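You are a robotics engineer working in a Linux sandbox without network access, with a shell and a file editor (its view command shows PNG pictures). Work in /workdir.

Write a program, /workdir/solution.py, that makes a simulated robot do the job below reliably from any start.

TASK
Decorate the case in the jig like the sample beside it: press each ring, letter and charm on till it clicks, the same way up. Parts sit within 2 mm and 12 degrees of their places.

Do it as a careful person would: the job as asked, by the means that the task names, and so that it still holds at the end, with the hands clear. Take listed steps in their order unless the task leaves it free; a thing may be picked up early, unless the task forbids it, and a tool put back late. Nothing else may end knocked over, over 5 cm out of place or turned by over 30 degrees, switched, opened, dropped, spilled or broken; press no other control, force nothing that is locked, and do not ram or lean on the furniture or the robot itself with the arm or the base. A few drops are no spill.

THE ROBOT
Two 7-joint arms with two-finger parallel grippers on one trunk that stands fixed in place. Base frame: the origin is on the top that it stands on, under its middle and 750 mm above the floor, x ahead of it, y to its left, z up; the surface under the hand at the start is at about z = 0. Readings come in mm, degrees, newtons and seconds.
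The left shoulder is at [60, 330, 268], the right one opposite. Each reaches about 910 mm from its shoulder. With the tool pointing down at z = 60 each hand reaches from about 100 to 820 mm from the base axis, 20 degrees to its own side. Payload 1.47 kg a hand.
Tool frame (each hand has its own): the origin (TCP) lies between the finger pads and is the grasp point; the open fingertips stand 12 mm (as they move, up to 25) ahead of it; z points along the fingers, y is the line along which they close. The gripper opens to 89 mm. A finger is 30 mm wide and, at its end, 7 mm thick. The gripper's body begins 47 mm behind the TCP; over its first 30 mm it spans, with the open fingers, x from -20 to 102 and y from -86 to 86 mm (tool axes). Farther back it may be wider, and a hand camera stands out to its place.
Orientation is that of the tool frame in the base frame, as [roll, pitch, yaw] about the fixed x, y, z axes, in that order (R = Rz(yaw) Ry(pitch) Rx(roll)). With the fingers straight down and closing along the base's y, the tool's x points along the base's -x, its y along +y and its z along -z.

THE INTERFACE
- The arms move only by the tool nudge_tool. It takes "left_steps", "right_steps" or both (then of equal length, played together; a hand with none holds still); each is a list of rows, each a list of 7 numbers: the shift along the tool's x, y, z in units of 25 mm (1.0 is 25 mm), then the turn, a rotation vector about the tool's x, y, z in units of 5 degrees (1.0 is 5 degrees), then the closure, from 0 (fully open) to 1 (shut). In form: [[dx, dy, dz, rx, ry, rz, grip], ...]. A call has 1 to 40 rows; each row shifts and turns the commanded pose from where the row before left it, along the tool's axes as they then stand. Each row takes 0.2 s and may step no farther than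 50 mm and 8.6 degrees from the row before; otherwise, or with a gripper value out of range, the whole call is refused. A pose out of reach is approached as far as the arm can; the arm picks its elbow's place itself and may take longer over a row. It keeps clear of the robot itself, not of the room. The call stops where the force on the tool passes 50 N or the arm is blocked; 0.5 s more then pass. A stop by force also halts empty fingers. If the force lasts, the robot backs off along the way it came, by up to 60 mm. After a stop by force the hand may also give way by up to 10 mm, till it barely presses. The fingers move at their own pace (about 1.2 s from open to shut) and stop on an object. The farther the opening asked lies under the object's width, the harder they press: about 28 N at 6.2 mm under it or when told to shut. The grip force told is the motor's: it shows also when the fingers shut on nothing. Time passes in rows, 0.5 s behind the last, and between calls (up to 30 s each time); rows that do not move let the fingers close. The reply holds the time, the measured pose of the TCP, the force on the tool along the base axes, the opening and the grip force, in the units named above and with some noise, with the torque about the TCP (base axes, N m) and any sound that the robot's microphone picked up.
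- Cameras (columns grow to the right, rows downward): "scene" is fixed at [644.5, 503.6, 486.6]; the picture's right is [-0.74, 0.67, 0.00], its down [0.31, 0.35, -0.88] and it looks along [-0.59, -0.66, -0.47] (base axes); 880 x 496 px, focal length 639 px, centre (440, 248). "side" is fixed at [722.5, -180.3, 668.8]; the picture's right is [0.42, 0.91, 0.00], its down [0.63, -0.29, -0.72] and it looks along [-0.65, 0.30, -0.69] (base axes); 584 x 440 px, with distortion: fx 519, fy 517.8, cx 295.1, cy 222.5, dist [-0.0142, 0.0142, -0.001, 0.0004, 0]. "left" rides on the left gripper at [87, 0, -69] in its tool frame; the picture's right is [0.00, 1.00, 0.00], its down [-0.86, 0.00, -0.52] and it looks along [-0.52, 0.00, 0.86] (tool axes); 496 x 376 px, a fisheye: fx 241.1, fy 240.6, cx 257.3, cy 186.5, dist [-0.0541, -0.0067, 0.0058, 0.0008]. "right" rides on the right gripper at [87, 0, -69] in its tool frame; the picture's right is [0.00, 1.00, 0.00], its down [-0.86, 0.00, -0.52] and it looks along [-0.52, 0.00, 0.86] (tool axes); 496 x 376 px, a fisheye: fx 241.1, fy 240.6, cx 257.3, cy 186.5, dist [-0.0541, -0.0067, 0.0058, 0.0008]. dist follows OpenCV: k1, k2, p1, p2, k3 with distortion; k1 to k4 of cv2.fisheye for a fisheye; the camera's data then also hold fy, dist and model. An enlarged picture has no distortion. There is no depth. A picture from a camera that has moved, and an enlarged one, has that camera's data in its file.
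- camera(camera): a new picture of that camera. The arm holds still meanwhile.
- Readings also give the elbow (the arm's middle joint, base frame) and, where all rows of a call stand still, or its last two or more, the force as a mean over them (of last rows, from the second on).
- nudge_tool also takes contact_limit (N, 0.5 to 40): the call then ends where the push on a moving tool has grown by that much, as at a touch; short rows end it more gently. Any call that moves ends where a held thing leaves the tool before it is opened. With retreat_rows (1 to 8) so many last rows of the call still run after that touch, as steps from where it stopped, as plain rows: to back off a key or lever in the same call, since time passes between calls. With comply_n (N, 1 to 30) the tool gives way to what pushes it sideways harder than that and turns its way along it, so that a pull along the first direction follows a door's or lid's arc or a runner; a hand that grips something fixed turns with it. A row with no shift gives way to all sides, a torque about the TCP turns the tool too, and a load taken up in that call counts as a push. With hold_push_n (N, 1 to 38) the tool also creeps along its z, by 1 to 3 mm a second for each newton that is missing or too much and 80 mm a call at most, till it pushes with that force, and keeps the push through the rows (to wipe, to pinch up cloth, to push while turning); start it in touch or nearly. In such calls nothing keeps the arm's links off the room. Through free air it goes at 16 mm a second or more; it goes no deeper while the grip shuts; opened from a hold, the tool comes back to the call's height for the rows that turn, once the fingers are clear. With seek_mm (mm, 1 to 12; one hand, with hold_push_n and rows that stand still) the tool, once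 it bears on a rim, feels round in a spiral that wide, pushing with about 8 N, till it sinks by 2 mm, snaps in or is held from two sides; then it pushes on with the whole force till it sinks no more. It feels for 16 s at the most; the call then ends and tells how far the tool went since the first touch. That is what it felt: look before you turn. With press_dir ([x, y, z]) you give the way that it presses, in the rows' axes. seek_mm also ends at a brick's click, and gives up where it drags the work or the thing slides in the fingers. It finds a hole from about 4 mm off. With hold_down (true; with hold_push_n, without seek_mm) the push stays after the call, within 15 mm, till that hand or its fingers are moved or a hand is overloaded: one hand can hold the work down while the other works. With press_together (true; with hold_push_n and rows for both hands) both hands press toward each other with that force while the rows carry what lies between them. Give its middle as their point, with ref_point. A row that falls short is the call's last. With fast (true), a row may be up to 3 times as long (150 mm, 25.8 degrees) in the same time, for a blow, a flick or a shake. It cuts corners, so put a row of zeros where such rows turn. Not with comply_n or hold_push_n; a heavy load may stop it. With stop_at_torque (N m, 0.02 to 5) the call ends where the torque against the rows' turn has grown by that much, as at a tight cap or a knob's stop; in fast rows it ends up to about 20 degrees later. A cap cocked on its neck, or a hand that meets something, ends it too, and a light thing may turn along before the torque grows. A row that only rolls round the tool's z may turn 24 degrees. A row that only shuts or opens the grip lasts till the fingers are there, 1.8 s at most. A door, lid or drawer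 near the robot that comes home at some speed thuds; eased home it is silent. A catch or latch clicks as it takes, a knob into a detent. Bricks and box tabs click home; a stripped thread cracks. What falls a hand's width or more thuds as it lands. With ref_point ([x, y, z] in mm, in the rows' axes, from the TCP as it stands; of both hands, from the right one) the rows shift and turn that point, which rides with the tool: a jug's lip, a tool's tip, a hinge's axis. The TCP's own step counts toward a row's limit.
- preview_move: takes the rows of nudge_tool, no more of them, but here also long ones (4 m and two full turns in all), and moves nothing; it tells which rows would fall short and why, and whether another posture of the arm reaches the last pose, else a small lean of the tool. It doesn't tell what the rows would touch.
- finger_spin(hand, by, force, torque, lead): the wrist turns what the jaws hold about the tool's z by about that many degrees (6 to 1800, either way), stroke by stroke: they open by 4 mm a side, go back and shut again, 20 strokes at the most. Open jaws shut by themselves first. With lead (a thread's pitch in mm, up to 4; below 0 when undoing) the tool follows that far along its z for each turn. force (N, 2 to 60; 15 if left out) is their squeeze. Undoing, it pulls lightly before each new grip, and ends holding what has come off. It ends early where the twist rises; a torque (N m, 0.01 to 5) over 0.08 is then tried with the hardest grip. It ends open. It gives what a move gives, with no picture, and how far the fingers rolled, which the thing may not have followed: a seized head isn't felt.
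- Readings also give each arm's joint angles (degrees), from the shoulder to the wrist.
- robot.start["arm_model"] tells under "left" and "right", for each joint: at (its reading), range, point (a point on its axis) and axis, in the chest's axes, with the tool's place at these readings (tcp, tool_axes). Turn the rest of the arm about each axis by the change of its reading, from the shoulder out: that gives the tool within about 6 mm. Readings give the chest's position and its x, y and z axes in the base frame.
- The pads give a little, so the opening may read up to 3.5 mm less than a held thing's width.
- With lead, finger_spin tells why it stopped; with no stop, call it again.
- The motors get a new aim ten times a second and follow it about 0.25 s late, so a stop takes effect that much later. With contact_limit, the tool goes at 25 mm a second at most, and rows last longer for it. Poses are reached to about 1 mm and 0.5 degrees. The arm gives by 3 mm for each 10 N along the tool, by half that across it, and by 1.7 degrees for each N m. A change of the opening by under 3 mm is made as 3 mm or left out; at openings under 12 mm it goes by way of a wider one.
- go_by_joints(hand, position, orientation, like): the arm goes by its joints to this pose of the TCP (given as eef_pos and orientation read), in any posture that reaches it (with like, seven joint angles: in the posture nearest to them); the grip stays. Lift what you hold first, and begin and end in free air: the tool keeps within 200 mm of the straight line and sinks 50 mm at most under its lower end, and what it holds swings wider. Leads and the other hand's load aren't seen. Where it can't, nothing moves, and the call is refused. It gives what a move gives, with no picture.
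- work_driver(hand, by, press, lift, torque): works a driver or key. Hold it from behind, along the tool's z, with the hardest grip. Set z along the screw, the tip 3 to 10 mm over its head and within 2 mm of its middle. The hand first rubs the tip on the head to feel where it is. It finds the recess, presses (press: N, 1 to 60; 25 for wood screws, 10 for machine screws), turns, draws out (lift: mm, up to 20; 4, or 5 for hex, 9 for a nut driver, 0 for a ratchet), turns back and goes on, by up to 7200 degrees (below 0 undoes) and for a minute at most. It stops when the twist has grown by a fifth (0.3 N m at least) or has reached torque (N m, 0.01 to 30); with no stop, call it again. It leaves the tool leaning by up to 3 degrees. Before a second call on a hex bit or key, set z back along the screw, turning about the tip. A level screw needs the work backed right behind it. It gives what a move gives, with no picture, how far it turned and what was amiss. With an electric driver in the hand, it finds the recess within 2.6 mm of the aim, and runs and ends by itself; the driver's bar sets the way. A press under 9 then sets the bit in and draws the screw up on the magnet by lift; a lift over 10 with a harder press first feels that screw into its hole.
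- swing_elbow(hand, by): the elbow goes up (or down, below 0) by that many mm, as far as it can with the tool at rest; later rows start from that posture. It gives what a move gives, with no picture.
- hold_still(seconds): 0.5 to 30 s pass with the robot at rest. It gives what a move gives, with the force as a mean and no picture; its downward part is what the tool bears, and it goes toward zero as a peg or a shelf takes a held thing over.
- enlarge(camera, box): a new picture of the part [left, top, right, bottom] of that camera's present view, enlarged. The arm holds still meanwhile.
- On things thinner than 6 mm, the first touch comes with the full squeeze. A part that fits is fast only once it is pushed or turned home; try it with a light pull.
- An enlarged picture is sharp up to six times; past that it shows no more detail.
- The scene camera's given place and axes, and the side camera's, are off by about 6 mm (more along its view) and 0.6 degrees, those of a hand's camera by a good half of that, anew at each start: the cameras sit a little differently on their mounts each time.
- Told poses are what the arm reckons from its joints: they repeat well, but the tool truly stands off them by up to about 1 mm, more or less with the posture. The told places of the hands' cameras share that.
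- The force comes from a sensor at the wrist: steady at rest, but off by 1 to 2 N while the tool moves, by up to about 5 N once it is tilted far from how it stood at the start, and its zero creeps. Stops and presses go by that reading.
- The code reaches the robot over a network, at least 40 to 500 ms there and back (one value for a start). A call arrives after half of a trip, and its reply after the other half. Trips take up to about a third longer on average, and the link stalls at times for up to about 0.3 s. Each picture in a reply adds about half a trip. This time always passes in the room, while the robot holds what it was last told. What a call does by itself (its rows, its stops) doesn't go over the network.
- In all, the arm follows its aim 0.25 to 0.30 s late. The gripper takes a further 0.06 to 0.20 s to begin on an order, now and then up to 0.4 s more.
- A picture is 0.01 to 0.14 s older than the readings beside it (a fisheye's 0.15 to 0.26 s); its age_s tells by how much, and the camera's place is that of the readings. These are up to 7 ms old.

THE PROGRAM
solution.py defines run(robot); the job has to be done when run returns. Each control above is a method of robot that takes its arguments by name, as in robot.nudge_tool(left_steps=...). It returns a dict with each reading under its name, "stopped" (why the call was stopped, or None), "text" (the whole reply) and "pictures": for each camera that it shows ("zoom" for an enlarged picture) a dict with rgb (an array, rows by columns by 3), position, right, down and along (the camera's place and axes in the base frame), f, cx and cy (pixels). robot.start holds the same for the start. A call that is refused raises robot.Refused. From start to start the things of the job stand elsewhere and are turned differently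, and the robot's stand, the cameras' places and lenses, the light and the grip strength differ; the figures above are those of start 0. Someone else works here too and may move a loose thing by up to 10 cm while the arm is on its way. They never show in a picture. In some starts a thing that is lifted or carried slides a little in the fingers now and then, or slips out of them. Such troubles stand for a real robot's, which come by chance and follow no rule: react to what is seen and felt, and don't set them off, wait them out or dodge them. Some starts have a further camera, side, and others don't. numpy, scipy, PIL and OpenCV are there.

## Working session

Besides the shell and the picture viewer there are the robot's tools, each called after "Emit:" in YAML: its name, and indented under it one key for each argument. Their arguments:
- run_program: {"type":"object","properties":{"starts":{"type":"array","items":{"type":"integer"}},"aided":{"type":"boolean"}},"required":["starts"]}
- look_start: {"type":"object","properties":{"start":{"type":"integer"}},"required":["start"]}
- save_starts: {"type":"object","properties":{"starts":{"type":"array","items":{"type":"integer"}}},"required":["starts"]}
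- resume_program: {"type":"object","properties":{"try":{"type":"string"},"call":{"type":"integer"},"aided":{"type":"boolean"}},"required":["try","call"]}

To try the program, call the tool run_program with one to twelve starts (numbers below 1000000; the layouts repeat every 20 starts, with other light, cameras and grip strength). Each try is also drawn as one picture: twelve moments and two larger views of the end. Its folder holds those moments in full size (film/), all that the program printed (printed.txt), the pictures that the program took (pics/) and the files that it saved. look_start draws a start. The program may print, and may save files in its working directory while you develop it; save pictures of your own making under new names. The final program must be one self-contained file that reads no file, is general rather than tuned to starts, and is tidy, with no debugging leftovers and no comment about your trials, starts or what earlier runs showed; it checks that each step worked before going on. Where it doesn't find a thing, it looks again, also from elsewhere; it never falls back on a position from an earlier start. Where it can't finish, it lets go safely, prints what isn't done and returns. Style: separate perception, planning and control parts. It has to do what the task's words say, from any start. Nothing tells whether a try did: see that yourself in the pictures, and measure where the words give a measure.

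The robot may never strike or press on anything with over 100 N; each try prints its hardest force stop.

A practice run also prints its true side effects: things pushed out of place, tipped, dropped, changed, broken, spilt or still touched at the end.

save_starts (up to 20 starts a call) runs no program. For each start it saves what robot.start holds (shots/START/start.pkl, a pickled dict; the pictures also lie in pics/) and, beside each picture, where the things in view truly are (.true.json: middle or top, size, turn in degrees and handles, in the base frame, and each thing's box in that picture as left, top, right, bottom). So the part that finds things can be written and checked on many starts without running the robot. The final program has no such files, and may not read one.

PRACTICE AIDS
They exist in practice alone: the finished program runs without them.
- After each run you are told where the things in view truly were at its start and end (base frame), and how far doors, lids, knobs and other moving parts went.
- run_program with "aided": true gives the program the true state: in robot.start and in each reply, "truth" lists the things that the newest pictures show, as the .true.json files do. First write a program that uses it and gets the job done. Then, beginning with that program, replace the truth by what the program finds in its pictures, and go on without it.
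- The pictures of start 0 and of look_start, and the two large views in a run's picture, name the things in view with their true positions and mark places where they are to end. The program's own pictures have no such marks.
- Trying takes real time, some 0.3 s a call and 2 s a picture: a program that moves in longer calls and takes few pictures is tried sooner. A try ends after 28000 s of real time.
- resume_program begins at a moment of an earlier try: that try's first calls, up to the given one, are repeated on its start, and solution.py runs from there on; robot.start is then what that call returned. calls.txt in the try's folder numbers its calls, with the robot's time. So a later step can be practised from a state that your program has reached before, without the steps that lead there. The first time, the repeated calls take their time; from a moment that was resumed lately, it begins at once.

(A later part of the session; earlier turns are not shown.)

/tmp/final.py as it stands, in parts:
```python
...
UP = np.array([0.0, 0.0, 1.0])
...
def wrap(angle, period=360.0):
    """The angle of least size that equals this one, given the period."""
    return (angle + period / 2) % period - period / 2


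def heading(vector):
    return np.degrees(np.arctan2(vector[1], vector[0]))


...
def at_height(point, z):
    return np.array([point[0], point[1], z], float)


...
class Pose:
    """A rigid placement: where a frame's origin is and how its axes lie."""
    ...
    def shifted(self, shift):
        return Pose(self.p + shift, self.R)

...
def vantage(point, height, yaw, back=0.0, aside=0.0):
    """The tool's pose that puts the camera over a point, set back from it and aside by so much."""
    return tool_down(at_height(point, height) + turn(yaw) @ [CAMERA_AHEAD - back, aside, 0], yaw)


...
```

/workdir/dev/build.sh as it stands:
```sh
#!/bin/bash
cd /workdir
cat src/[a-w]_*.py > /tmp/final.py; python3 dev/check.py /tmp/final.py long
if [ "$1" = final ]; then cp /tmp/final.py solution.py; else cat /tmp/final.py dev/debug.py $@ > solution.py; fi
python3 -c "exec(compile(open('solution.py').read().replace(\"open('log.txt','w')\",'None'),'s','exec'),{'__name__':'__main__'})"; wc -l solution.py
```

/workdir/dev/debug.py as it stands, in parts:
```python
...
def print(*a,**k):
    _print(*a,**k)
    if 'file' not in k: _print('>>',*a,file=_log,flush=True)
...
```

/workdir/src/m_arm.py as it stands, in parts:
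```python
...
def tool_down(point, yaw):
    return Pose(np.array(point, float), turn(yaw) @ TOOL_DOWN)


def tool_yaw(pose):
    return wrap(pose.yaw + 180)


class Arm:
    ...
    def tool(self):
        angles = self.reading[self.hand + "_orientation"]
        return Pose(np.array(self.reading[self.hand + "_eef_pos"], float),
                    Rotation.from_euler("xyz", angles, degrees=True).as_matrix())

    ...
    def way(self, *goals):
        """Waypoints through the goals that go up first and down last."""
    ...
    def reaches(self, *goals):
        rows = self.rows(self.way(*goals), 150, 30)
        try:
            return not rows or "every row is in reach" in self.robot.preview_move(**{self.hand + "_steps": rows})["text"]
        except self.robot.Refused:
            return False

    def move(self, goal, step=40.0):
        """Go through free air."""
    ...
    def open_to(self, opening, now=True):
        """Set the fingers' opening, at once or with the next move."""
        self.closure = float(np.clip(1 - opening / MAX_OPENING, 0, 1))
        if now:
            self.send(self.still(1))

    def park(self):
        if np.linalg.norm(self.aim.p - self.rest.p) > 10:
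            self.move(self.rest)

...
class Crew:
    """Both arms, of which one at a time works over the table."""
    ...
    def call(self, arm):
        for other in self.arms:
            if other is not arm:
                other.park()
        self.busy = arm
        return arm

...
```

```bash
cd /workdir && cat > dev/reach2.py <<'EOF'


def run(robot):
    crew=Crew(robot); L,Rr=crew.arms
    print('shoulders',L.shoulder,Rr.shoulder, robot.start['chest position'])
    for a in crew.arms: a.open_to(28,now=False)
    seen=set()
    def scan(arm,pt,z=53):
        out=''
        for yaw in range(-180,180,15):
            g=tool_down([*pt,z],yaw); o=Pose(at_height(g.p,75),g.R)
            rows=arm.rows(arm.way(o,g),150,30)
            t=robot.preview_move(**{arm.hand+'_steps':rows})['text']
            ok='every row is in reach' in t
            out+=f"{yaw}{'+' if ok else '-'} "
            if not ok: print(arm.hand,pt,yaw,len(rows),t.replace('\n',' | ')[:600],file=_log)
        print(arm.hand,pt,' '.join(w[:-1] for w in out.split() if w[-1]=='+'))
    crew.call(L); L.move(tool_down([250,-150,100],90))
    for pt in ((171,-267),(172,-219)): scan(L,pt)
    for name,p in (('far',tool_down([200,-650,350],180)),('back',tool_down([60,-700,300],90))):
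        try: Rr.move(p)
        except Setback as e: print(e)
        print(name,Rr.tool.p,Rr.reading['right_elbow'])
        for pt in ((171,-267),(172,-219)): scan(L,pt)
    crew.call(Rr); Rr.move(Rr.rest); Rr.move(tool_down([270,-200,100],180))
    for pt in ((171,-267),(172,-219)): scan(Rr,pt)
EOF
dev/build.sh dev/reach2.py
```

```text
unused globals []
long lines [749, 875, 1190]
1319 solution.py
```

Emit:
run_program:
  starts: [7]

```text
start 7: the program ran to its end; ended at 72 s after 199 calls; force stops 0; side effects: none; picture: runs/017_start7/film.png
truly, at the start (base frame, mm): lens ring middle [271.0, -5.0, 29.0], turned -90.0 degrees; lens ring middle [221.0, -55.0, 29.0], turned -90.0 degrees; lens ring middle [321.0, -219.0, 29.0], turned -90.0 degrees; star charm middle [172.0, -219.0, 30.0], turned -90.0 degrees; gem charm middle [321.0, -5.0, 30.0], turned -90.0 degrees; red letter tile middle [221.0, -267.0, 30.0], turned -90.0 degrees; yellow letter tile middle [171.0, -5.0, 30.0], turned -90.0 degrees; yellow letter tile middle [271.0, -267.0, 30.0], turned -90.0 degrees; blue letter tile middle [321.0, -55.0, 30.0], turned -90.0 degrees; blue letter tile middle [221.0, -219.0, 30.0], turned -90.0 degrees; green letter tile middle [271.0, -55.0, 30.0], turned -90.0 degrees; orange letter tile middle [321.0, -267.0, 30.0], turned -90.0 degrees; heart charm middle [170.0, -267.0, 30.0], turned -90.0 degrees; finger ring holder middle [221.0, -5.0, 30.0], turned -90.0 degrees; flower charm middle [271.0, -219.0, 30.0], turned -90.0 degrees; print key middle [527.0, -28.0, 83.0], slid to -0.0 (shut 0.0, open 2.0)
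truly, at the end (base frame, mm): lens ring middle [271.0, -5.0, 29.0], turned -90.0 degrees; lens ring middle [221.0, -55.0, 29.0], turned -90.0 degrees; lens ring middle [321.0, -219.0, 29.0], turned -90.0 degrees; star charm middle [172.0, -219.0, 30.0], turned -90.0 degrees; gem charm middle [321.0, -5.0, 30.0], turned -90.0 degrees; red letter tile middle [221.0, -267.0, 30.0], turned -90.0 degrees; yellow letter tile middle [171.0, -5.0, 30.0], turned -90.0 degrees; yellow letter tile middle [271.0, -267.0, 30.0], turned -90.0 degrees; blue letter tile middle [321.0, -55.0, 30.0], turned -90.0 degrees; blue letter tile middle [221.0, -219.0, 30.0], turned -90.0 degrees; green letter tile middle [271.0, -55.0, 30.0], turned -90.0 degrees; orange letter tile middle [321.0, -267.0, 30.0], turned -90.0 degrees; heart charm middle [170.0, -267.0, 30.0], turned -90.0 degrees; finger ring holder middle [221.0, -5.0, 30.0], turned -90.0 degrees; flower charm middle [271.0, -219.0, 30.0], turned -90.0 degrees; studded case middle [271.0, -138.0, 27.0], turned -90.0 degrees
truly, parts that move: print key slides from 0 (shut) to 2 (open) mm: -0 at the start, -0 to -0 on the way, -0 at the end; sealer arm turns from -20 (shut) to 0 (open) degrees: -20 at the start, -20 to -20 on the way, -20 at the end
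shoulders [ 60. 330.   0.] [  60. -330.    0.] [-0.1, -0.0, 267.8]
left (171, -267) 
left (172, -219) 
far [ 199.8 -650.4  349.7] [-35.8, -297.9, 547.9]
left (171, -267) 
left (172, -219) 
back [  60.  -700.3  299.5] [-4.9, -279.0, 554.1]
left (171, -267) 
left (172, -219) 
right (171, -267) 
right (172, -219)
```

```bash
cd /workdir && python3 - <<'EOF'
import re
L=open('runs/017_start7/log.txt').read().splitlines()
L=[l for l in L if not l.startswith('>>')]
print(L[18][:700]); print(L[6][:700]); print(L[-30][:700])
for l in L[:48:2]+L[48:96:4]+L[-48::2]:
    h,t=l.split(')',1)
    print(h[:16],re.sub(r'\s+',' ',t)[:230])
EOF
```

```text
left (171, -267) 90 3 left hand would fall short: row 1, 2, 3 (row 1: the arm would meet the other arm; short by 51.0 mm and 0.0 degrees; no clear posture reaches the last pose from here; it does with the tool turned by [-11.0, 11.0, 0.0] degrees about the base axes)
left (171, -267) -90 9 left hand would fall short: row 6, 7, 8, 9 (row 6: the arm would meet the other arm; short by 10.0 mm and 13.0 degrees; no clear posture reaches the last pose from here; it does with the tool turned by [0.0, 15.0, 0.0] degrees about the base axes)
right (171, -267) 90 6 right hand would fall short: row 4, 5, 6 (row 4: joint 2, 4 at its end (1 is at the shoulder); short by 11.0 mm and 8.0 degrees; another posture of the arm reaches the last pose)
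left (171, -267  -180 6 left hand would fall short: row 4, 5, 6 (row 4: the arm would meet the other arm; short by 30.0 mm and 19.0 degrees; no clear posture reaches the last pose from here; it does with the tool turned by [-11.0, 11.0, 0.0] degr
left (171, -267  -150 7 left hand would fall short: row 5, 6, 7 (row 5: the arm would meet the other arm; short by 30.0 mm and 26.0 degrees; no clear posture reaches the last pose from here; it does with the tool turned by [-14.0, 4.0, 0.0] degre
left (171, -267  -120 8 left hand would fall short: row 5, 6, 7, 8 (row 5: the arm would meet the other arm; short by 7.0 mm and 7.0 degrees; no clear posture reaches the last pose from here; it does with the tool turned by [8.0, 13.0, 0.0] degre
left (171, -267  -90 9 left hand would fall short: row 6, 7, 8, 9 (row 6: the arm would meet the other arm; short by 10.0 mm and 13.0 degrees; no clear posture reaches the last pose from here; it does with the tool turned by [0.0, 15.0, 0.0] degr
left (171, -267  -60 8 left hand would fall short: row 5, 6, 7, 8 (row 5: the arm would meet the other arm; short by 7.0 mm and 7.0 degrees; no clear posture reaches the last pose from here; it does with the tool turned by [-7.0, 13.0, 0.0] degre
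left (171, -267  -30 7 left hand would fall short: row 5, 6, 7 (row 5: the arm would meet the other arm; short by 31.0 mm and 26.0 degrees; no clear posture reaches the last pose from here; it does with the tool turned by [-13.0, 8.0, 0.0] degree
left (171, -267  0 6 left hand would fall short: row 3, 4, 5, 6 (row 3: the arm would meet the other arm; short by 11.0 mm and 7.0 degrees; no clear posture reaches the last pose from here; it does with the tool turned by [-11.0, 11.0, 0.0] degre
left (171, -267  30 5 left hand would fall short: row 3, 4, 5 (row 3: the arm would meet the robot's body; short by 47.0 mm and 20.0 degrees; no clear posture reaches the last pose from here; it does with the tool turned by [-15.0, 26.0, 0.0] deg
left (171, -267  60 4 left hand would fall short: row 2, 3, 4 (row 2: the arm would meet the other arm; short by 41.0 mm and 9.0 degrees; no clear posture reaches the last pose from here; it does with the tool turned by [-26.0, 15.0, 0.0] degrees
left (171, -267  90 3 left hand would fall short: row 1, 2, 3 (row 1: the arm would meet the other arm; short by 51.0 mm and 0.0 degrees; no clear posture reaches the last pose from here; it does with the tool turned by [-11.0, 11.0, 0.0] degrees
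left (171, -267  120 4 left hand would fall short: row 2, 3, 4 (row 2: the arm would meet the other arm; short by 51.0 mm and 11.0 degrees; no clear posture reaches the last pose from here; it does with the tool turned by [-7.0, 13.0, 0.0] degree
left (171, -267  150 5 left hand would fall short: row 3, 4, 5 (row 3: the arm would meet the other arm; short by 42.0 mm and 18.0 degrees; no clear posture reaches the last pose from here; it does with the tool turned by [-13.0, 8.0, 0.0] degree
left (172, -219  -180 6 left hand would fall short: row 4, 5, 6 (row 4: the arm would meet the other arm; short by 10.0 mm and 8.0 degrees; no clear posture reaches the last pose from here; it does with the tool turned by [-15.0, 0.0, 0.0] degree
left (172, -219  -150 7 left hand would fall short: row 5, 6, 7 (row 5: the arm would meet the other arm; short by 10.0 mm and 11.0 degrees; no clear posture reaches the last pose from here; it does with the tool turned by [13.0, 7.0, 0.0] degree
left (172, -219  -120 8 left hand would fall short: row 6, 7, 8 (row 6: the arm would meet the other arm; short by 10.0 mm and 14.0 degrees; no clear posture reaches the last pose from here; it does with the tool turned by [8.0, 13.0, 0.0] degree
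left (172, -219  -90 9 left hand would fall short: row 7, 8, 9 (row 7: the arm would meet the other arm; short by 9.0 mm and 16.0 degrees; no clear posture reaches the last pose from here; it does with the tool turned by [0.0, 15.0, 0.0] degrees 
left (172, -219  -60 8 left hand would fall short: row 6, 7, 8 (row 6: the arm would meet the other arm; short by 14.0 mm and 20.0 degrees; no clear posture reaches the last pose from here; it does with the tool turned by [-7.0, 13.0, 0.0] degree
left (172, -219  -30 7 left hand would fall short: row 5, 6, 7 (row 5: the arm would meet the other arm; short by 10.0 mm and 12.0 degrees; no clear posture reaches the last pose from here; it does with the tool turned by [-13.0, 8.0, 0.0] degree
left (172, -219  0 6 left hand would fall short: row 4, 5, 6 (row 4: the arm would meet the other arm; short by 10.0 mm and 8.0 degrees; no clear posture reaches the last pose from here; it does with the tool turned by [-15.0, 0.0, 0.0] degrees a
left (172, -219  30 5 left hand would fall short: row 3, 4, 5 (row 3: the arm would meet the other arm; short by 10.0 mm and 6.0 degrees; no clear posture reaches the last pose from here; it does with the tool turned by [-13.0, -7.0, 0.0] degrees
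left (172, -219  60 4 left hand would fall short: row 2, 3, 4 (row 2: the arm would meet the other arm; short by 10.0 mm and 3.0 degrees; no clear posture reaches the last pose from here; it does with the tool turned by [-13.0, 8.0, 0.0] degrees 
left (172, -219  90 3 left hand would fall short: row 1, 2, 3 (row 1: the arm would meet the other arm; short by 20.0 mm and 0.0 degrees; no clear posture reaches the last pose from here; it does with the tool turned by [-15.0, 0.0, 0.0] degrees 
left (172, -219  120 4 left hand would fall short: row 2, 3, 4 (row 2: the arm would meet the other arm; short by 26.0 mm and 8.0 degrees; no clear posture reaches the last pose from here; it does with the tool turned by [-13.0, -7.0, 0.0] degree
left (172, -219  150 5 left hand would fall short: row 3, 4, 5 (row 3: the arm would meet the other arm; short by 24.0 mm and 14.0 degrees; no clear posture reaches the last pose from here; it does with the tool turned by [-14.0, -4.0, 0.0] degre
left (171, -267  -180 6 left hand would fall short: row 3, 4, 5, 6 (row 3: the arm would meet the other arm; short by 4.0 mm and 3.0 degrees; no clear posture reaches the last pose from here; it does with the tool turned by [-11.0, 11.0, 0.0] deg
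left (171, -267  -120 8 left hand would fall short: row 5, 6, 7, 8 (row 5: the arm would meet the other arm; short by 16.0 mm and 17.0 degrees; no clear posture reaches the last pose from here; it does with the tool turned by [8.0, 13.0, 0.0] deg
left (171, -267  -60 8 left hand would fall short: row 5, 6, 7, 8 (row 5: the arm would meet the other arm; short by 17.0 mm and 18.0 degrees; no clear posture reaches the last pose from here; it does with the tool turned by [-7.0, 13.0, 0.0] deg
left (171, -267  0 6 left hand would fall short: row 3, 4, 5, 6 (row 3: the arm would meet the other arm; short by 10.0 mm and 6.0 degrees; no clear posture reaches the last pose from here; it does with the tool turned by [-11.0, 11.0, 0.0] degre
left (171, -267  60 4 left hand would fall short: row 2, 3, 4 (row 2: the arm would meet the other arm; short by 44.0 mm and 10.0 degrees; no clear posture reaches the last pose from here; it does with the tool turned by [-26.0, 15.0, 0.0] degree
left (171, -267  120 4 left hand would fall short: row 2, 3, 4 (row 2: the arm would meet the other arm; short by 59.0 mm and 13.0 degrees; no clear posture reaches the last pose from here; it does with the tool turned by [-7.0, 13.0, 0.0] degree
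left (172, -219  -180 6 left hand would fall short: row 4, 5, 6 (row 4: the arm would meet the other arm; short by 15.0 mm and 13.0 degrees; no clear posture reaches the last pose from here; it does with the tool turned by [-15.0, 0.0, 0.0] degre
left (172, -219  -120 8 left hand would fall short: row 6, 7, 8 (row 6: the arm would meet the other arm; short by 14.0 mm and 20.0 degrees; no clear posture reaches the last pose from here; it does with the tool turned by [8.0, 13.0, 0.0] degree
left (172, -219  -60 8 left hand would fall short: row 6, 7, 8 (row 6: the arm would meet the other arm; short by 18.0 mm and 27.0 degrees; no clear posture reaches the last pose from here; it does with the tool turned by [-7.0, 13.0, 0.0] degree
left (172, -219  0 6 left hand would fall short: row 4, 5, 6 (row 4: the arm would meet the other arm; short by 15.0 mm and 13.0 degrees; no clear posture reaches the last pose from here; it does with the tool turned by [-15.0, 0.0, 0.0] degrees 
left (172, -219  60 4 left hand would fall short: row 2, 3, 4 (row 2: the arm would meet the other arm; short by 15.0 mm and 4.0 degrees; no clear posture reaches the last pose from here; it does with the tool turned by [-13.0, 8.0, 0.0] degrees 
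left (172, -219  120 4 left hand would fall short: row 2, 3, 4 (row 2: the arm would meet the other arm; short by 30.0 mm and 9.0 degrees; no clear posture reaches the last pose from here; it does with the tool turned by [-13.0, -7.0, 0.0] degree
right (171, -267  -180 3 right hand would fall short: row 1, 2, 3 (row 1: joint 2, 4 at its end (1 is at the shoulder); short by 11.0 mm and 0.0 degrees; another posture of the arm reaches the last pose)
right (171, -267  -150 3 right hand would fall short: row 1, 2, 3 (row 1: joint 2, 4 at its end (1 is at the shoulder); short by 11.0 mm and 3.0 degrees; another posture of the arm reaches the last pose)
right (171, -267  -120 4 right hand would fall short: row 2, 3, 4 (row 2: joint 2, 4 at its end (1 is at the shoulder); short by 12.0 mm and 6.0 degrees; another posture of the arm reaches the last pose)
right (171, -267  -90 5 right hand would fall short: row 3, 4, 5 (row 3: joint 2, 4 at its end (1 is at the shoulder); short by 11.0 mm and 8.0 degrees; another posture of the arm reaches the last pose)
right (171, -267  -60 6 right hand would fall short: row 4, 5, 6 (row 4: joint 2, 4 at its end (1 is at the shoulder); short by 12.0 mm and 10.0 degrees; no clear posture reaches the last pose from here; it does with the tool turned by [-7.0, 13.0
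right (171, -267  -30 7 right hand would fall short: row 5, 6, 7 (row 5: joint 2, 4 at its end (1 is at the shoulder); short by 11.0 mm and 11.0 degrees; no clear posture reaches the last pose from here; it does with the tool turned by [-13.0, 8.0
right (171, -267  0 8 right hand would fall short: row 6, 7, 8 (row 6: joint 2, 4 at its end (1 is at the shoulder); short by 11.0 mm and 15.0 degrees; no clear posture reaches the last pose from here; it does with the tool turned by [-15.0, 0.0, 
right (171, -267  30 8 right hand would fall short: row 5, 6, 7, 8 (row 5: joint 4, 7 at its end (1 is at the shoulder); short by 13.0 mm and 14.0 degrees; no clear posture reaches the last pose from here; it does with the tool turned by [-15.0, 2
right (171, -267  60 7 right hand would fall short: row 5, 6, 7 (row 5: joint 4, 7 at its end (1 is at the shoulder); short by 20.0 mm and 20.0 degrees; no clear posture reaches the last pose from here; it does with the tool turned by [-26.0, 15.0
right (171, -267  90 6 right hand would fall short: row 4, 5, 6 (row 4: joint 2, 4 at its end (1 is at the shoulder); short by 11.0 mm and 8.0 degrees; another posture of the arm reaches the last pose)
right (171, -267  120 5 right hand would fall short: row 3, 4, 5 (row 3: joint 2, 4 at its end (1 is at the shoulder); short by 12.0 mm and 5.0 degrees; no clear posture reaches the last pose from here; it does with the tool turned by [-14.0, 4.0,
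right (171, -267  150 4 right hand would fall short: row 2, 3, 4 (row 2: joint 2, 4 at its end (1 is at the shoulder); short by 11.0 mm and 3.0 degrees; no clear posture reaches the last pose from here; it does with the tool turned by [-14.0, -4.0
right (172, -219  -180 3 right hand would fall short: row 3 (row 3: joint 2, 4 at its end (1 is at the shoulder); short by 19.0 mm and 0.0 degrees; another posture of the arm reaches the last pose)
right (172, -219  -150 3 right hand would fall short: row 3 (row 3: joint 2, 4 at its end (1 is at the shoulder); short by 19.0 mm and 0.0 degrees; another posture of the arm reaches the last pose)
right (172, -219  -120 4 right hand would fall short: row 4 (row 4: joint 2, 4 at its end (1 is at the shoulder); short by 19.0 mm and 0.0 degrees; another posture of the arm reaches the last pose)
right (172, -219  -90 5 right hand would fall short: row 5 (row 5: joint 2, 4 at its end (1 is at the shoulder); short by 19.0 mm and 0.0 degrees; another posture of the arm reaches the last pose)
right (172, -219  -60 6 right hand would fall short: row 6 (row 6: joint 2, 4 at its end (1 is at the shoulder); short by 19.0 mm and 0.0 degrees; another posture of the arm reaches the last pose)
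right (172, -219  -30 7 right hand would fall short: row 7 (row 7: joint 2, 4 at its end (1 is at the shoulder); short by 19.0 mm and 0.0 degrees; another posture of the arm reaches the last pose)
right (172, -219  0 8 right hand would fall short: row 8 (row 8: joint 2, 4 at its end (1 is at the shoulder); short by 19.0 mm and 0.0 degrees; another posture of the arm reaches the last pose)
right (172, -219  30 8 right hand would fall short: row 5, 6, 7, 8 (row 5: joint 4, 7 at its end (1 is at the shoulder); short by 6.0 mm and 6.0 degrees; no clear posture reaches the last pose from here; it does with the tool turned by [-7.0, 13.0
right (172, -219  60 7 right hand would fall short: row 5, 6, 7 (row 5: joint 4, 7 at its end (1 is at the shoulder); short by 13.0 mm and 15.0 degrees; no clear posture reaches the last pose from here; it does with the tool turned by [-13.0, 8.0,
right (172, -219  90 6 right hand would fall short: row 5, 6 (row 5: joint 4, 7 at its end (1 is at the shoulder); short by 13.0 mm and 0.0 degrees; another posture of the arm reaches the last pose)
right (172, -219  120 5 right hand would fall short: row 5 (row 5: joint 2, 4 at its end (1 is at the shoulder); short by 19.0 mm and 0.0 degrees; another posture of the arm reaches the last pose)
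right (172, -219  150 4 right hand would fall short: row 4 (row 4: joint 2, 4 at its end (1 is at the shoulder); short by 19.0 mm and 0.0 degrees; another posture of the arm reaches the last pose)
```

```bash
cd /workdir && cat > dev/kin.py <<'EOF'
import pickle,numpy as np
from scipy.spatial.transform import Rotation as Ro
from scipy.optimize import least_squares
np.set_printoptions(precision=1,suppress=True,linewidth=200)
def load(s,hand):
    st=pickle.load(open(f'/workdir/shots/{s}/start.pkl','rb')); return st,st['arm_model'][hand]
def fk(st,m,q):
    R=np.eye(3); p=np.zeros(3); pts=[]
    for a,pt,ax,qq in zip(m['at'],m['point'],m['axis'],q):
        pts.append(R@pt+p)
        r=Ro.from_rotvec(np.array(ax)*np.radians(qq-a)).as_matrix()
        p=p+R@(np.array(pt)-r@pt); R=R@r
    c=np.array(st['chest position']); A=np.array(st['chest axes']).T
    return A@(R@m['tcp']+p)+c, A@R@np.array(m['tool_axes']).T, np.array(pts)@A.T+c
if __name__=='__main__':
    st,m=load(7,'right')
    for k,v in m.items(): print(k,v)
    print(fk(st,m,m['at'])); print(st['right_eef_pos'],st['right_elbow'])
    lo,hi=np.array(m['range']).T
    rng=np.random.default_rng(0)
    for tgt,yaw in (((171,-267,53),-90),((171,-267,53),90),((172,-219,53),-90)):
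        Rt=Ro.from_euler('z',yaw,degrees=True).as_matrix()@np.diag([-1,1,-1.])
        sols=[]
        for k in range(60):
            q0=rng.uniform(np.maximum(lo,-180)+1,np.minimum(hi,180)-1)
            f=lambda q:(lambda p,R,_:np.concatenate([p-tgt,100*Ro.from_matrix(R@Rt.T).as_rotvec()]))(*fk(st,m,q))
            r=least_squares(f,q0,bounds=(lo+1,hi-1),max_nfev=60)
            if r.cost<0.1: sols.append((r.x,fk(st,m,r.x)[2][3]))
        print(tgt,yaw,len(sols))
        for q,e in sorted(sols,key=lambda s:s[0][1])[::2]: print('  ',q,'elbow',e)
EOF
python3 dev/kin.py; for s in 3 4 7; do python3 -c "
import pickle; st=pickle.load(open('shots/$s/start.pkl','rb')); print($s, st['right_joint angles'], st['left_joint angles'],st['chest position'],st['arm_model']['right']['point'][0], st['right_eef_pos'])"; done
```

```text
at [-67.73, -23.35, 34.26, 119.23, 13.12, 80.54, 142.17]
range [[-175.0, 175.0], [-116.0, 118.0], [-175.0, 175.0], [-3.0, 181.0], [-175.0, 175.0], [-95.0, 178.0], [-175.0, 175.0]]
point [[60.0, -330.0, 0.0], [60.0, -330.0, 0.0], [16.0, -222.5, 269.0], [58.4, -248.2, 286.2], [345.6, -449.4, 305.1], [345.6, -449.4, 305.1], [405.8, -496.1, 208.2]]
axis [[0.0, 0.0, 1.0], [0.9254, 0.3789, 0.0], [-0.1502, 0.3668, 0.9181], [0.569, 0.7915, -0.2231], [0.7789, -0.6058, -0.1625], [0.6141, 0.7893, 0.0009], [0.002, -0.0004, -1.0]]
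slides [False, False, False, False, False, False, False]
tcp [406.1, -496.1, 58.4]
tool_axes [[-1.0, 0.0009, -0.002], [0.0009, 1.0, -0.0004], [0.002, -0.0004, -1.0]]
(array([ 406. , -496.1,  326.2]), array([[-1.,  0.,  0.],
       [ 0.,  1., -0.],
       [-0., -0., -1.]]), array([[  59.9, -330. ,  267.8],
       [  59.9, -330. ,  267.8],
       [  15.9, -222.5,  536.8],
       [  58.3, -248.2,  554. ],
       [ 345.5, -449.4,  572.9],
       [ 345.5, -449.4,  572.9],
       [ 405.7, -496.1,  476. ]]))
[406.1, -496.1, 326.5] [58.1, -247.9, 553.9]
(171, -267, 53) -90 12
   [ 106.   -37.1  -52.5  173.2  133.8  -41.5 -172.1] elbow [ 141.6 -464.1  520.7]
   [ -23.6  -22.9   38.2  169.3 -153.   -32.    78.9] elbow [   3.2 -269.8  553.8]
   [   5.6  -16.7   18.   167.4 -169.4  -28.9  103.6] elbow [  22.3 -317.4  562.8]
   [ 138.    32.9 -130.5  172.2 -138.3  -38.4   57.6] elbow [ -10.4 -213.   532.3]
   [ -70.    41.4  124.9  174.2  129.8  -44.9 -166.7] elbow [ 158.9 -476.2  507.4]
   [ -59.4   57.8  116.8  177.1  118.4  -59.1 -152.4] elbow [ 220.1 -508.5  444.1]
(171, -267, 53) 90 10
   [130.7 -87.  -74.5 180.  105.5 -87.   40.7] elbow [ 288.6 -518.2  297. ]
   [101.2 -32.9 -49.5 172.2 138.3 -38.4   1.6] elbow [ 124.5 -450.6  532.2]
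   [  -6.1  -18.3   26.3  167.9 -163.7  -29.6  -85.2] elbow [  15.4 -301.9  560.8]
   [ 44.5 -15.9 -11.2 167.1 173.6 -28.6 -50.7] elbow [  45.2 -358.8  563.7]
   [ 108.5   87.  -105.4  180.  -105.4  -87.  -161.6] elbow [ 15.5 -37.1 297.1]
(172, -219, 53) -90 17
   [ -47.8  -50.9   68.5  170.7 -117.9  -54.8   52.8] elbow [ -48.6 -137.8  467.5]
   [ 118.4  -24.4  -56.8  165.2  142.6  -34.7 -173.7] elbow [ 143.6 -392.6  546.5]
   [ -25.5  -22.    54.8  164.5 -146.1  -33.3   87.9] elbow [   4.7 -256.2  550.8]
   [101.  -15.5 -45.7 162.7 157.6 -30.2 166. ] elbow [ 105.  -365.3  559.9]
   [ 85.8 -12.1 -34.3 161.9 165.9 -28.9 154.5] elbow [  88.  -351.   563.4]
   [  23.1  -10.    18.5  161.4 -173.3  -28.3  125.4] elbow [  51.5 -315.5  565. ]
   [-91.2  12.6 143.4 162.  164.5 -29.1 156.5] elbow [  90.8 -353.5  562.9]
   [ 132.2   50.9 -111.5  170.7 -117.9  -54.8   52.9] elbow [ -48.6 -137.9  467.6]
   [ 126.2   69.  -106.3  172.7 -108.8  -71.1   43.5] elbow [-57.7 -83.8 386.8]
3 [-60.3, -31.2, 30.9, 127.0, 15.6, 80.8, 144.3] [48.4, 7.2, 2.7, 91.0, -0.3, 81.9, -128.9] [0.1, -0.1, 267.9] [60.0, -330.0, 0.0] [385.3, -450.0, 314.2]
4 [-58.7, -33.6, 30.2, 130.6, 16.5, 79.7, 144.2] [43.7, 2.7, 4.3, 96.1, -0.2, 81.3, -131.9] [-0.2, 0.0, 268.0] [60.0, -330.0, 0.0] [376.2, -441.5, 302.0]
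7 [-67.7, -23.4, 34.3, 119.2, 13.1, 80.5, 142.2] [45.4, 6.1, 5.0, 91.8, -0.6, 82.1, -129.5] [-0.1, -0.0, 267.8] [60.0, -330.0, 0.0] [406.1, -496.1, 326.5]
```

```bash
cd /workdir && cat > dev/reach2.py <<'EOF'


def run(robot):
    crew=Crew(robot); L,arm=crew.arms
    for a in crew.arms: a.open_to(28,now=False)
    def scan(arm,pt,z=53,step=30):
        out=''
        for yaw in range(-180,180,step):
            g=tool_down([*pt,z],yaw); o=Pose(at_height(g.p,max(z,75)),g.R)
            rows=arm.rows(arm.way(o,g),150,30)
            t=robot.preview_move(**{arm.hand+'_steps':rows})['text']
            ok='every row is in reach' in t
            out+=f"{yaw}{'+' if ok else '-'} "
            if not ok: print(arm.hand,pt,yaw,len(rows),t.replace('\n',' | ')[:200],file=_log)
        print(arm.hand,pt,z,' '.join(w[:-1] for w in out.split() if w[-1]=='+'))
    def st(tag): print(tag,arm.reading['time'],arm.tool.p,round(tool_yaw(arm.tool)),arm.reading['right_joint angles'],arm.reading['right_elbow'],arm.reading['stopped'])
    def flip():
        d=np.array([271,-138,0.])-arm.shoulder; d/=np.linalg.norm(d)
        p=at_height(arm.shoulder+260*d,230)
        q=np.array(arm.reading['right_joint angles']); flipped=abs(q[4])>90
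        arm.move(tool_down(p,heading(d)+180*(not flipped))); st('staged')
        q=np.array(arm.reading['right_joint angles'])
        q[4]=np.clip(wrap(q[4]+180),-160,160); q[5]*=-1
        g=tool_down(p,heading(d)+180*flipped)
        arm.reading=robot.go_by_joints(hand='right',position=p.tolist(),orientation=Rotation.from_matrix(g.R).as_euler('xyz',degrees=True).tolist(),like=q.tolist())
        arm.aim=g; st('flipped'); print(arm.reading['text'][:300])
    crew.call(arm); flip()
    for pt in ((171,-267),(172,-219),(207,-111),(333,-156)): scan(arm,pt)
    scan(arm,(171,-180),125); scan(arm,(171,-354),125)
    for pt,z,yaw in (((207,-24),125,-90),((171,-180),125,-90),((171,-267),75,-90),((171,-267),65,-90),((207,-111),75,-90),((333,-156),75,-90),((172,-219),75,-90),((172,-219),75,90)):
        try: arm.move(tool_down([*pt,z],yaw))
        except Setback as e: print(e)
        st(str(pt))
    flip()
    scan(arm,(271,-138))
EOF
dev/build.sh dev/reach2.py
```

```text
unused globals []
long lines [749, 875, 1190]
1328 solution.py
```

Emit:
run_program:
  starts: [7]
  aided: true

```text
start 7: the program crashed; ended at 61 s after 87 calls; force stops 0; side effects: none; picture: runs/018_start7/film.png
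truly, at the start (base frame, mm): lens ring middle [271.0, -5.0, 29.0], turned -90.0 degrees; lens ring middle [221.0, -55.0, 29.0], turned -90.0 degrees; lens ring middle [321.0, -219.0, 29.0], turned -90.0 degrees; star charm middle [172.0, -219.0, 30.0], turned -90.0 degrees; gem charm middle [321.0, -5.0, 30.0], turned -90.0 degrees; red letter tile middle [221.0, -267.0, 30.0], turned -90.0 degrees; yellow letter tile middle [171.0, -5.0, 30.0], turned -90.0 degrees; yellow letter tile middle [271.0, -267.0, 30.0], turned -90.0 degrees; blue letter tile middle [321.0, -55.0, 30.0], turned -90.0 degrees; blue letter tile middle [221.0, -219.0, 30.0], turned -90.0 degrees; green letter tile middle [271.0, -55.0, 30.0], turned -90.0 degrees; orange letter tile middle [321.0, -267.0, 30.0], turned -90.0 degrees; heart charm middle [170.0, -267.0, 30.0], turned -90.0 degrees; finger ring holder middle [221.0, -5.0, 30.0], turned -90.0 degrees; flower charm middle [271.0, -219.0, 30.0], turned -90.0 degrees; print key middle [527.0, -28.0, 83.0], slid to -0.0 (shut 0.0, open 2.0)
truly, at the end (base frame, mm): lens ring middle [271.0, -5.0, 29.0], turned -90.0 degrees; lens ring middle [221.0, -55.0, 29.0], turned -90.0 degrees; lens ring middle [321.0, -219.0, 29.0], turned -90.0 degrees; star charm middle [172.0, -219.0, 30.0], turned -90.0 degrees; gem charm middle [321.0, -5.0, 30.0], turned -90.0 degrees; red letter tile middle [221.0, -267.0, 30.0], turned -90.0 degrees; yellow letter tile middle [171.0, -5.0, 30.0], turned -90.0 degrees; yellow letter tile middle [271.0, -267.0, 30.0], turned -90.0 degrees; blue letter tile middle [321.0, -55.0, 30.0], turned -90.0 degrees; blue letter tile middle [221.0, -219.0, 30.0], turned -90.0 degrees; green letter tile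 middle [271.0, -55.0, 30.0], turned -90.0 degrees; orange letter tile middle [321.0, -267.0, 30.0], turned -90.0 degrees; heart charm middle [170.0, -267.0, 30.0], turned -90.0 degrees; finger ring holder middle [221.0, -5.0, 30.0], turned -90.0 degrees; flower charm middle [271.0, -219.0, 30.0], turned -90.0 degrees; studded case middle [271.0, -138.0, 27.0], turned -90.0 degrees
truly, parts that move: print key slides from 0 (shut) to 2 (open) mm: -0 at the start, -0 to -0 on the way, -0 at the end; sealer arm turns from -20 (shut) to 0 (open) degrees: -20 at the start, -20 to -20 on the way, -20 at the end
38 [14.8, -47.6, 22.3, 152.4, 16.9, 73.8, -16.6] [-123.1, -358.0, 501.1] None
flipped 17.9 [ 252.5 -155.   229.6] 42 [-14.6, -17.4, 46.1, 128.8, -166.0, -64.2, -18.2] [18.9, -280.0, 559.1] None
time: 17.9
left_eef_pos: [310.5, 449.8, 300.0]
left_orientation: [-180.0, 0.1, -0.1]
left_contact_force: [-0.2, -0.6, 0.5]
left_moment: [0.08, -0.03, -0.01]
left_grip_width: 27.5
left_grip_force: 0.1
left_joint angles: [-7.8, -41.4, -12.7, 139.2, -8.5, 81.6, -16.2]
left_elbow: [-94.9, 320.0, 522.0]

right (171, -267) 53 -180
right (172, -219) 53 -180 -60 -30 90 120 150
right (207, -111) 53 -180 -150 -120 -90 -60 -30 0 30 60 90 120 150
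right (333, -156) 53 -180 -150 -120 -90 -60 -30 0 30 60 90 120 150
right (171, -180) 125 -180 -150 -120 -90 -60 -30 0 60 90 120 150
right (171, -354) 125 
(207, -24) 38.5 [207.5 -24.3 124.9] -90 [-51.1, -50.8, 87.8, 127.4, -123.8, -69.0, 97.0] [-41.2, -120.9, 454.9] None
(171, -180) 40.7 [ 170.8 -179.8  125.1] -90 [-30.7, -46.9, 57.2, 157.9, -135.4, -61.2, 80.3] [-85.1, -193.1, 489.0] None
(171, -267) 43.6 [ 170.6 -267.4   74.9] -90 [7.5, -22.0, 16.0, 166.6, -169.9, -34.9, 104.0] [-3.8, -324.3, 559.0] None
(171, -267) 45.0 [ 170.9 -267.    65.7] -90 [7.1, -19.7, 16.6, 167.0, -169.8, -32.3, 104.1] [7.0, -321.2, 560.9] None
(207, -111) 47.5 [ 207.8 -111.2   75.4] -90 [-58.5, -12.8, 107.0, 140.5, -159.8, -37.3, 122.8] [60.8, -235.9, 550.2] None
(333, -156) 49.5 [ 332.7 -156.1   74.7] -90 [-97.1, -24.3, 118.2, 129.0, -148.3, -43.4, 89.3] [123.9, -192.9, 525.0] None
the right arm didn't arrive (out of reach)
(172, -219) 52.6 [ 183.  -214.7   74.7] -90 [-20.5, -22.0, 50.0, 160.7, -151.8, -37.5, 94.3] [-0.0, -265.0, 552.1] None
the right arm didn't arrive (out of reach)
(172, -219) 57.7 [ 176.  -217.2   74.7] 24 [13.6, -14.8, 25.0, 160.1, -168.9, -33.9, 5.1] [26.8, -315.1, 562.9] None
Traceback (most recent call last):
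  File "solution.py", line 1327, in run
    flip()
    ~~~~^^
  File "solution.py", line 1314, in flip
    arm.move(tool_down(p,heading(d)+180*(not flipped))); st('staged')
    ~~~~~~~~^^^^^^^^^^^^^^^^^^^^^^^^^^^^^^^^^^^^^^^^^^^
  File "solution.py", line 762, in move
    raise Setback(f"the {self.hand} arm didn't arrive ({stopped or 'out of reach'})")
<run_path>.Setback: the right arm didn't arrive (out of reach)
```

```bash
cd /workdir && head -12 runs/018_start7/printed.txt | cut -c1-200 | tail -12 | head -3; grep -v '^>>' runs/018_start7/log.txt | cut -c1-220 | head -24
```

```text
staged 13.2 [ 251.6 -155.3  229.4] -138 [14.8, -47.6, 22.3, 152.4, 16.9, 73.8, -16.6] [-123.1, -358.0, 501.1] None
flipped 17.9 [ 252.5 -155.   229.6] 42 [-14.6, -17.4, 46.1, 128.8, -166.0, -64.2, -18.2] [18.9, -280.0, 559.1] None
time: 17.9
left_eef_pos: [310.5, 449.8, 300.0]
left_orientation: [-180.0, 0.1, -0.1]
left_contact_force: [-0.2, -0.6, 0.5]
left_moment: [0.08, -0.03, -0.01]
left_grip_width: 27.5
left_grip_force: 0.1
left_joint angles: [-7.8, -41.4, -12.7, 139.2, -8.5, 81.6, -16.2]
left_elbow: [-94.9, 320.0, 522.0]

right (171, -267) -150 10 right hand would fall short: row 8 (row 8: the arm would meet the robot's body; short by 76.0 mm and 0.0 degrees; another posture of the arm reaches the last pose)
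right (171, -267) -120 9 right hand would fall short: row 5 (row 5: the arm would meet the robot's body; short by 6.0 mm and 7.0 degrees; another posture of the arm reaches the last pose)
right (171, -267) -90 8 right hand would fall short: row 5, 6, 7, 8 (row 5: the arm would meet the robot's body; short by 28.0 mm and 27.0 degrees; another posture of the arm reaches the last pose)
right (171, -267) -60 7 right hand would fall short: row 4, 5, 6, 7 (row 4: the arm would meet the robot's body; short by 5.0 mm and 4.0 degrees; no clear posture reaches the last pose from here; it does with the tool tu
right (171, -267) -30 6 right hand would fall short: row 4, 5, 6 (row 4: the arm would meet the robot's body; short by 76.0 mm and 0.0 degrees; no clear posture reaches the last pose from here; it does with the tool turn
right (171, -267) 0 5 right hand would fall short: row 2, 3, 4, 5 (row 2: the arm would meet the robot's body; short by 43.0 mm and 13.0 degrees; no clear posture reaches the last pose from here; it does with the tool tu
right (171, -267) 30 4 right hand would fall short: row 1, 2, 3, 4 (row 1: the arm would meet the robot's body; short by 35.0 mm and 3.0 degrees; no clear posture reaches the last pose from here; it does with the tool tu
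right (171, -267) 60 4 right hand would fall short: row 1, 2, 3, 4 (row 1: the arm would meet the robot's body; short by 19.0 mm and 2.0 degrees; no clear posture reaches the last pose from here; it does with the tool tu
right (171, -267) 90 5 right hand would fall short: row 2 (row 2: the arm would meet the robot's body; short by 12.0 mm and 4.0 degrees; another posture of the arm reaches the last pose)
right (171, -267) 120 6 right hand would fall short: row 4, 5, 6 (row 4: the arm would meet the robot's body; short by 75.0 mm and 2.0 degrees; no clear posture reaches the last pose from here; it does with the tool turn
right (171, -267) 150 7 right hand would fall short: row 7 (row 7: the arm would meet the robot's body; short by 4.0 mm and 0.0 degrees; no clear posture reaches the last pose from here; it does with the tool turned by [
right (172, -219) -150 10 right hand would fall short: row 7 (row 7: the arm would meet the robot's body; short by 5.0 mm and 10.0 degrees; another posture of the arm reaches the last pose)
right (172, -219) -120 9 right hand would fall short: row 7 (row 7: the arm would meet the robot's body; short by 76.0 mm and 0.0 degrees; another posture of the arm reaches the last pose)
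right (172, -219) -90 8 right hand would fall short: row 5 (row 5: the arm would meet the robot's body; short by 8.0 mm and 10.0 degrees; another posture of the arm reaches the last pose)
right (172, -219) 0 5 right hand would fall short: row 2 (row 2: the arm would meet the robot's body; short by 6.0 mm and 3.0 degrees; another posture of the arm reaches the last pose)
```

```bash
cd /workdir && cat > dev/reach2.py <<'EOF'


def run(robot):
    crew=Crew(robot); L,arm=crew.arms
    for a in crew.arms: a.open_to(28,now=False)
    def st(tag): print('  ',tag,arm.tool.p,round(tool_yaw(arm.tool)),arm.reading['right_joint angles'],[l for l in arm.reading['text'].splitlines() if ':' not in l[:22] or 'short' in l],file=_log)
    d=np.array([271,-138,0.])-arm.shoulder; d/=np.linalg.norm(d)
    p=at_height(arm.shoulder+300*d,200)
    def goj(g,like):
        arm.reading=robot.go_by_joints(hand='right',position=g.p.tolist(),orientation=Rotation.from_matrix(g.R).as_euler('xyz',degrees=True).tolist(),like=like)
        arm.aim=g; st('goj')
    crew.call(arm)
    arm.move(tool_down(p,heading(d)+180)); st('staged')
    for name,src,dst,yaws in (('heart',(171,-267),(207,-111),(90,-90,180)),('star',(172,-219),(333,-156),(90,162,-126,-90,-18,54))):
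        for yaw in yaws:
            goj(tool_down(p,heading(d)),[heading(d)-35,-15,35,130,-165,-60,0])
            seq=[tool_down(p,yaw),vantage(dst,125,yaw),vantage(src,125,yaw),tool_down([*src,75],yaw),tool_down([*src,53],yaw),tool_down([*src,75],yaw),tool_down([*dst,75],yaw),tool_down([*dst,54],yaw)]
            res=[]
            for s in (seq,seq[:2]+seq[3:]):
              for step in (150,60):
                rows=arm.rows(arm.way(*s),step,30)
                t=robot.preview_move(**{'right_steps':rows})['text']; res.append('ok' if 'every row is in reach' in t else t[28:150])
            print(name,yaw,res)
            use=seq if res[0]=='ok' or res[1]=='ok' else seq[:2]+seq[3:] if 'ok' in res else []
            for g in use:
                if g.p[2]<60: g=g.shifted(12*UP)
                try: arm.move(g); st(name)
                except Setback as e: print('   FAILED',g.p,e); st('FAIL'); break
            try: arm.move(Pose(p,arm.aim.R))
            except Setback as e: print('   back FAILED'); st('FAIL')
    goj(tool_down(p,heading(d)+180),[heading(d)-20,-35,20,135,15,70,0])
    arm.park(); st('parked')
EOF
dev/build.sh dev/reach2.py
```

```text
unused globals []
long lines [749, 875, 1190]
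1325 solution.py
```

Emit:
run_program:
  starts: [7]
  aided: true

```text
start 7: the program ran to its end; ended at 134 s after 87 calls; force stops 0; side effects: none; picture: runs/019_start7/film.png
truly, at the start (base frame, mm): lens ring middle [271.0, -5.0, 29.0], turned -90.0 degrees; lens ring middle [221.0, -55.0, 29.0], turned -90.0 degrees; lens ring middle [321.0, -219.0, 29.0], turned -90.0 degrees; star charm middle [172.0, -219.0, 30.0], turned -90.0 degrees; gem charm middle [321.0, -5.0, 30.0], turned -90.0 degrees; red letter tile middle [221.0, -267.0, 30.0], turned -90.0 degrees; yellow letter tile middle [171.0, -5.0, 30.0], turned -90.0 degrees; yellow letter tile middle [271.0, -267.0, 30.0], turned -90.0 degrees; blue letter tile middle [321.0, -55.0, 30.0], turned -90.0 degrees; blue letter tile middle [221.0, -219.0, 30.0], turned -90.0 degrees; green letter tile middle [271.0, -55.0, 30.0], turned -90.0 degrees; orange letter tile middle [321.0, -267.0, 30.0], turned -90.0 degrees; heart charm middle [170.0, -267.0, 30.0], turned -90.0 degrees; finger ring holder middle [221.0, -5.0, 30.0], turned -90.0 degrees; flower charm middle [271.0, -219.0, 30.0], turned -90.0 degrees; print key middle [527.0, -28.0, 83.0], slid to -0.0 (shut 0.0, open 2.0)
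truly, at the end (base frame, mm): lens ring middle [271.0, -5.0, 29.0], turned -90.0 degrees; lens ring middle [221.0, -55.0, 29.0], turned -90.0 degrees; lens ring middle [321.0, -219.0, 29.0], turned -90.0 degrees; star charm middle [172.0, -219.0, 30.0], turned -90.0 degrees; gem charm middle [321.0, -5.0, 30.0], turned -90.0 degrees; red letter tile middle [221.0, -267.0, 30.0], turned -90.0 degrees; yellow letter tile middle [171.0, -5.0, 30.0], turned -90.0 degrees; yellow letter tile middle [271.0, -267.0, 30.0], turned -90.0 degrees; blue letter tile middle [321.0, -55.0, 30.0], turned -90.0 degrees; blue letter tile middle [221.0, -219.0, 30.0], turned -90.0 degrees; green letter tile middle [271.0, -55.0, 30.0], turned -90.0 degrees; orange letter tile middle [321.0, -267.0, 30.0], turned -90.0 degrees; heart charm middle [170.0, -267.0, 30.0], turned -90.0 degrees; finger ring holder middle [221.0, -5.0, 30.0], turned -90.0 degrees; flower charm middle [271.0, -219.0, 30.0], turned -90.0 degrees; sealer arm middle [514.0, 350.0, 152.0], turned to -20.0 degrees (shut -20.0, open 0.0)
truly, parts that move: print key slides from 0 (shut) to 2 (open) mm: -0 at the start, -0 to -0 on the way, -0 at the end; sealer arm turns from -20 (shut) to 0 (open) degrees: -20 at the start, -20 to -20 on the way, -20 at the end
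.0 degrees; another posture of the arm reaches"]
   FAILED [ 171. -267.   75.] the right arm didn't arrive (out of reach)
   back FAILED
star 90 ['ok', 'ok', 'ok', 'ok']
star 162 [" row 8 (row 8: the arm would meet the robot's body; short by 43.0 mm and 0.0 degrees; another posture of the arm reaches t", " row 10 (row 10: the arm would meet the robot's body; short by 48.0 mm and 0.0 degrees; another posture of the arm reaches", 'ok', 'ok']
star -126 [" row 9, 10, 11 (row 9: the arm would meet the robot's body; short by 22.0 mm and 0.0 degrees; another posture of the arm r", " row 12, 13, 14 (row 12: the arm would meet the robot's body; short by 58.0 mm and 0.0 degrees; another posture of the arm", " row 9 (row 9: the arm would meet the robot's body; short by 47.0 mm and 0.0 degrees; another posture of the arm reaches t", " row 12 (row 12: the arm would meet the robot's body; short by 46.0 mm and 0.0 degrees; another posture of the arm reaches"]
star -90 [" row 9 (row 9: the arm would meet the robot's body; short by 54.0 mm and 0.0 degrees; another posture of the arm reaches t", " row 13 (row 13: the arm would meet the robot's body; short by 58.0 mm and 0.0 degrees; another posture of the arm reaches", " row 9 (row 9: the arm would meet the robot's body; short by 31.0 mm and 0.0 degrees; another posture of the arm reaches t", " row 13 (row 13: the arm would meet the robot's body; short by 36.0 mm and 0.0 degrees; another posture of the arm reaches"]
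star -18 [" row 8 (row 8: the arm would meet the robot's body; short by 11.0 mm and 0.0 degrees; another posture of the arm reaches t", " row 13 (row 13: the arm would meet the robot's body; short by 22.0 mm and 0.0 degrees; another posture of the arm reaches", " row 7 (row 7: the arm would meet the robot's body; short by 9.0 mm and 0.0 degrees; another posture of the arm reaches th", " row 13 (row 13: the arm would meet the robot's body; short by 13.0 mm and 0.0 degrees; another posture of the arm reaches"]
star 54 [" row 6, 7, 8, 9 (row 6: the arm would meet the robot's body; short by 12.0 mm and 0.0 degrees; another posture of the arm ", " row 10, 11, 12, 13 (row 10: the arm would meet the robot's body; short by 12.0 mm and 0.0 degrees; another posture of the", " row 5, 6, 7, 8 (row 5: the arm would meet the robot's body; short by 12.0 mm and 0.0 degrees; another posture of the arm ", " row 10, 11, 12, 13 (row 10: the arm would meet the robot's body; short by 11.0 mm and 0.0 degrees; another posture of the"]
```

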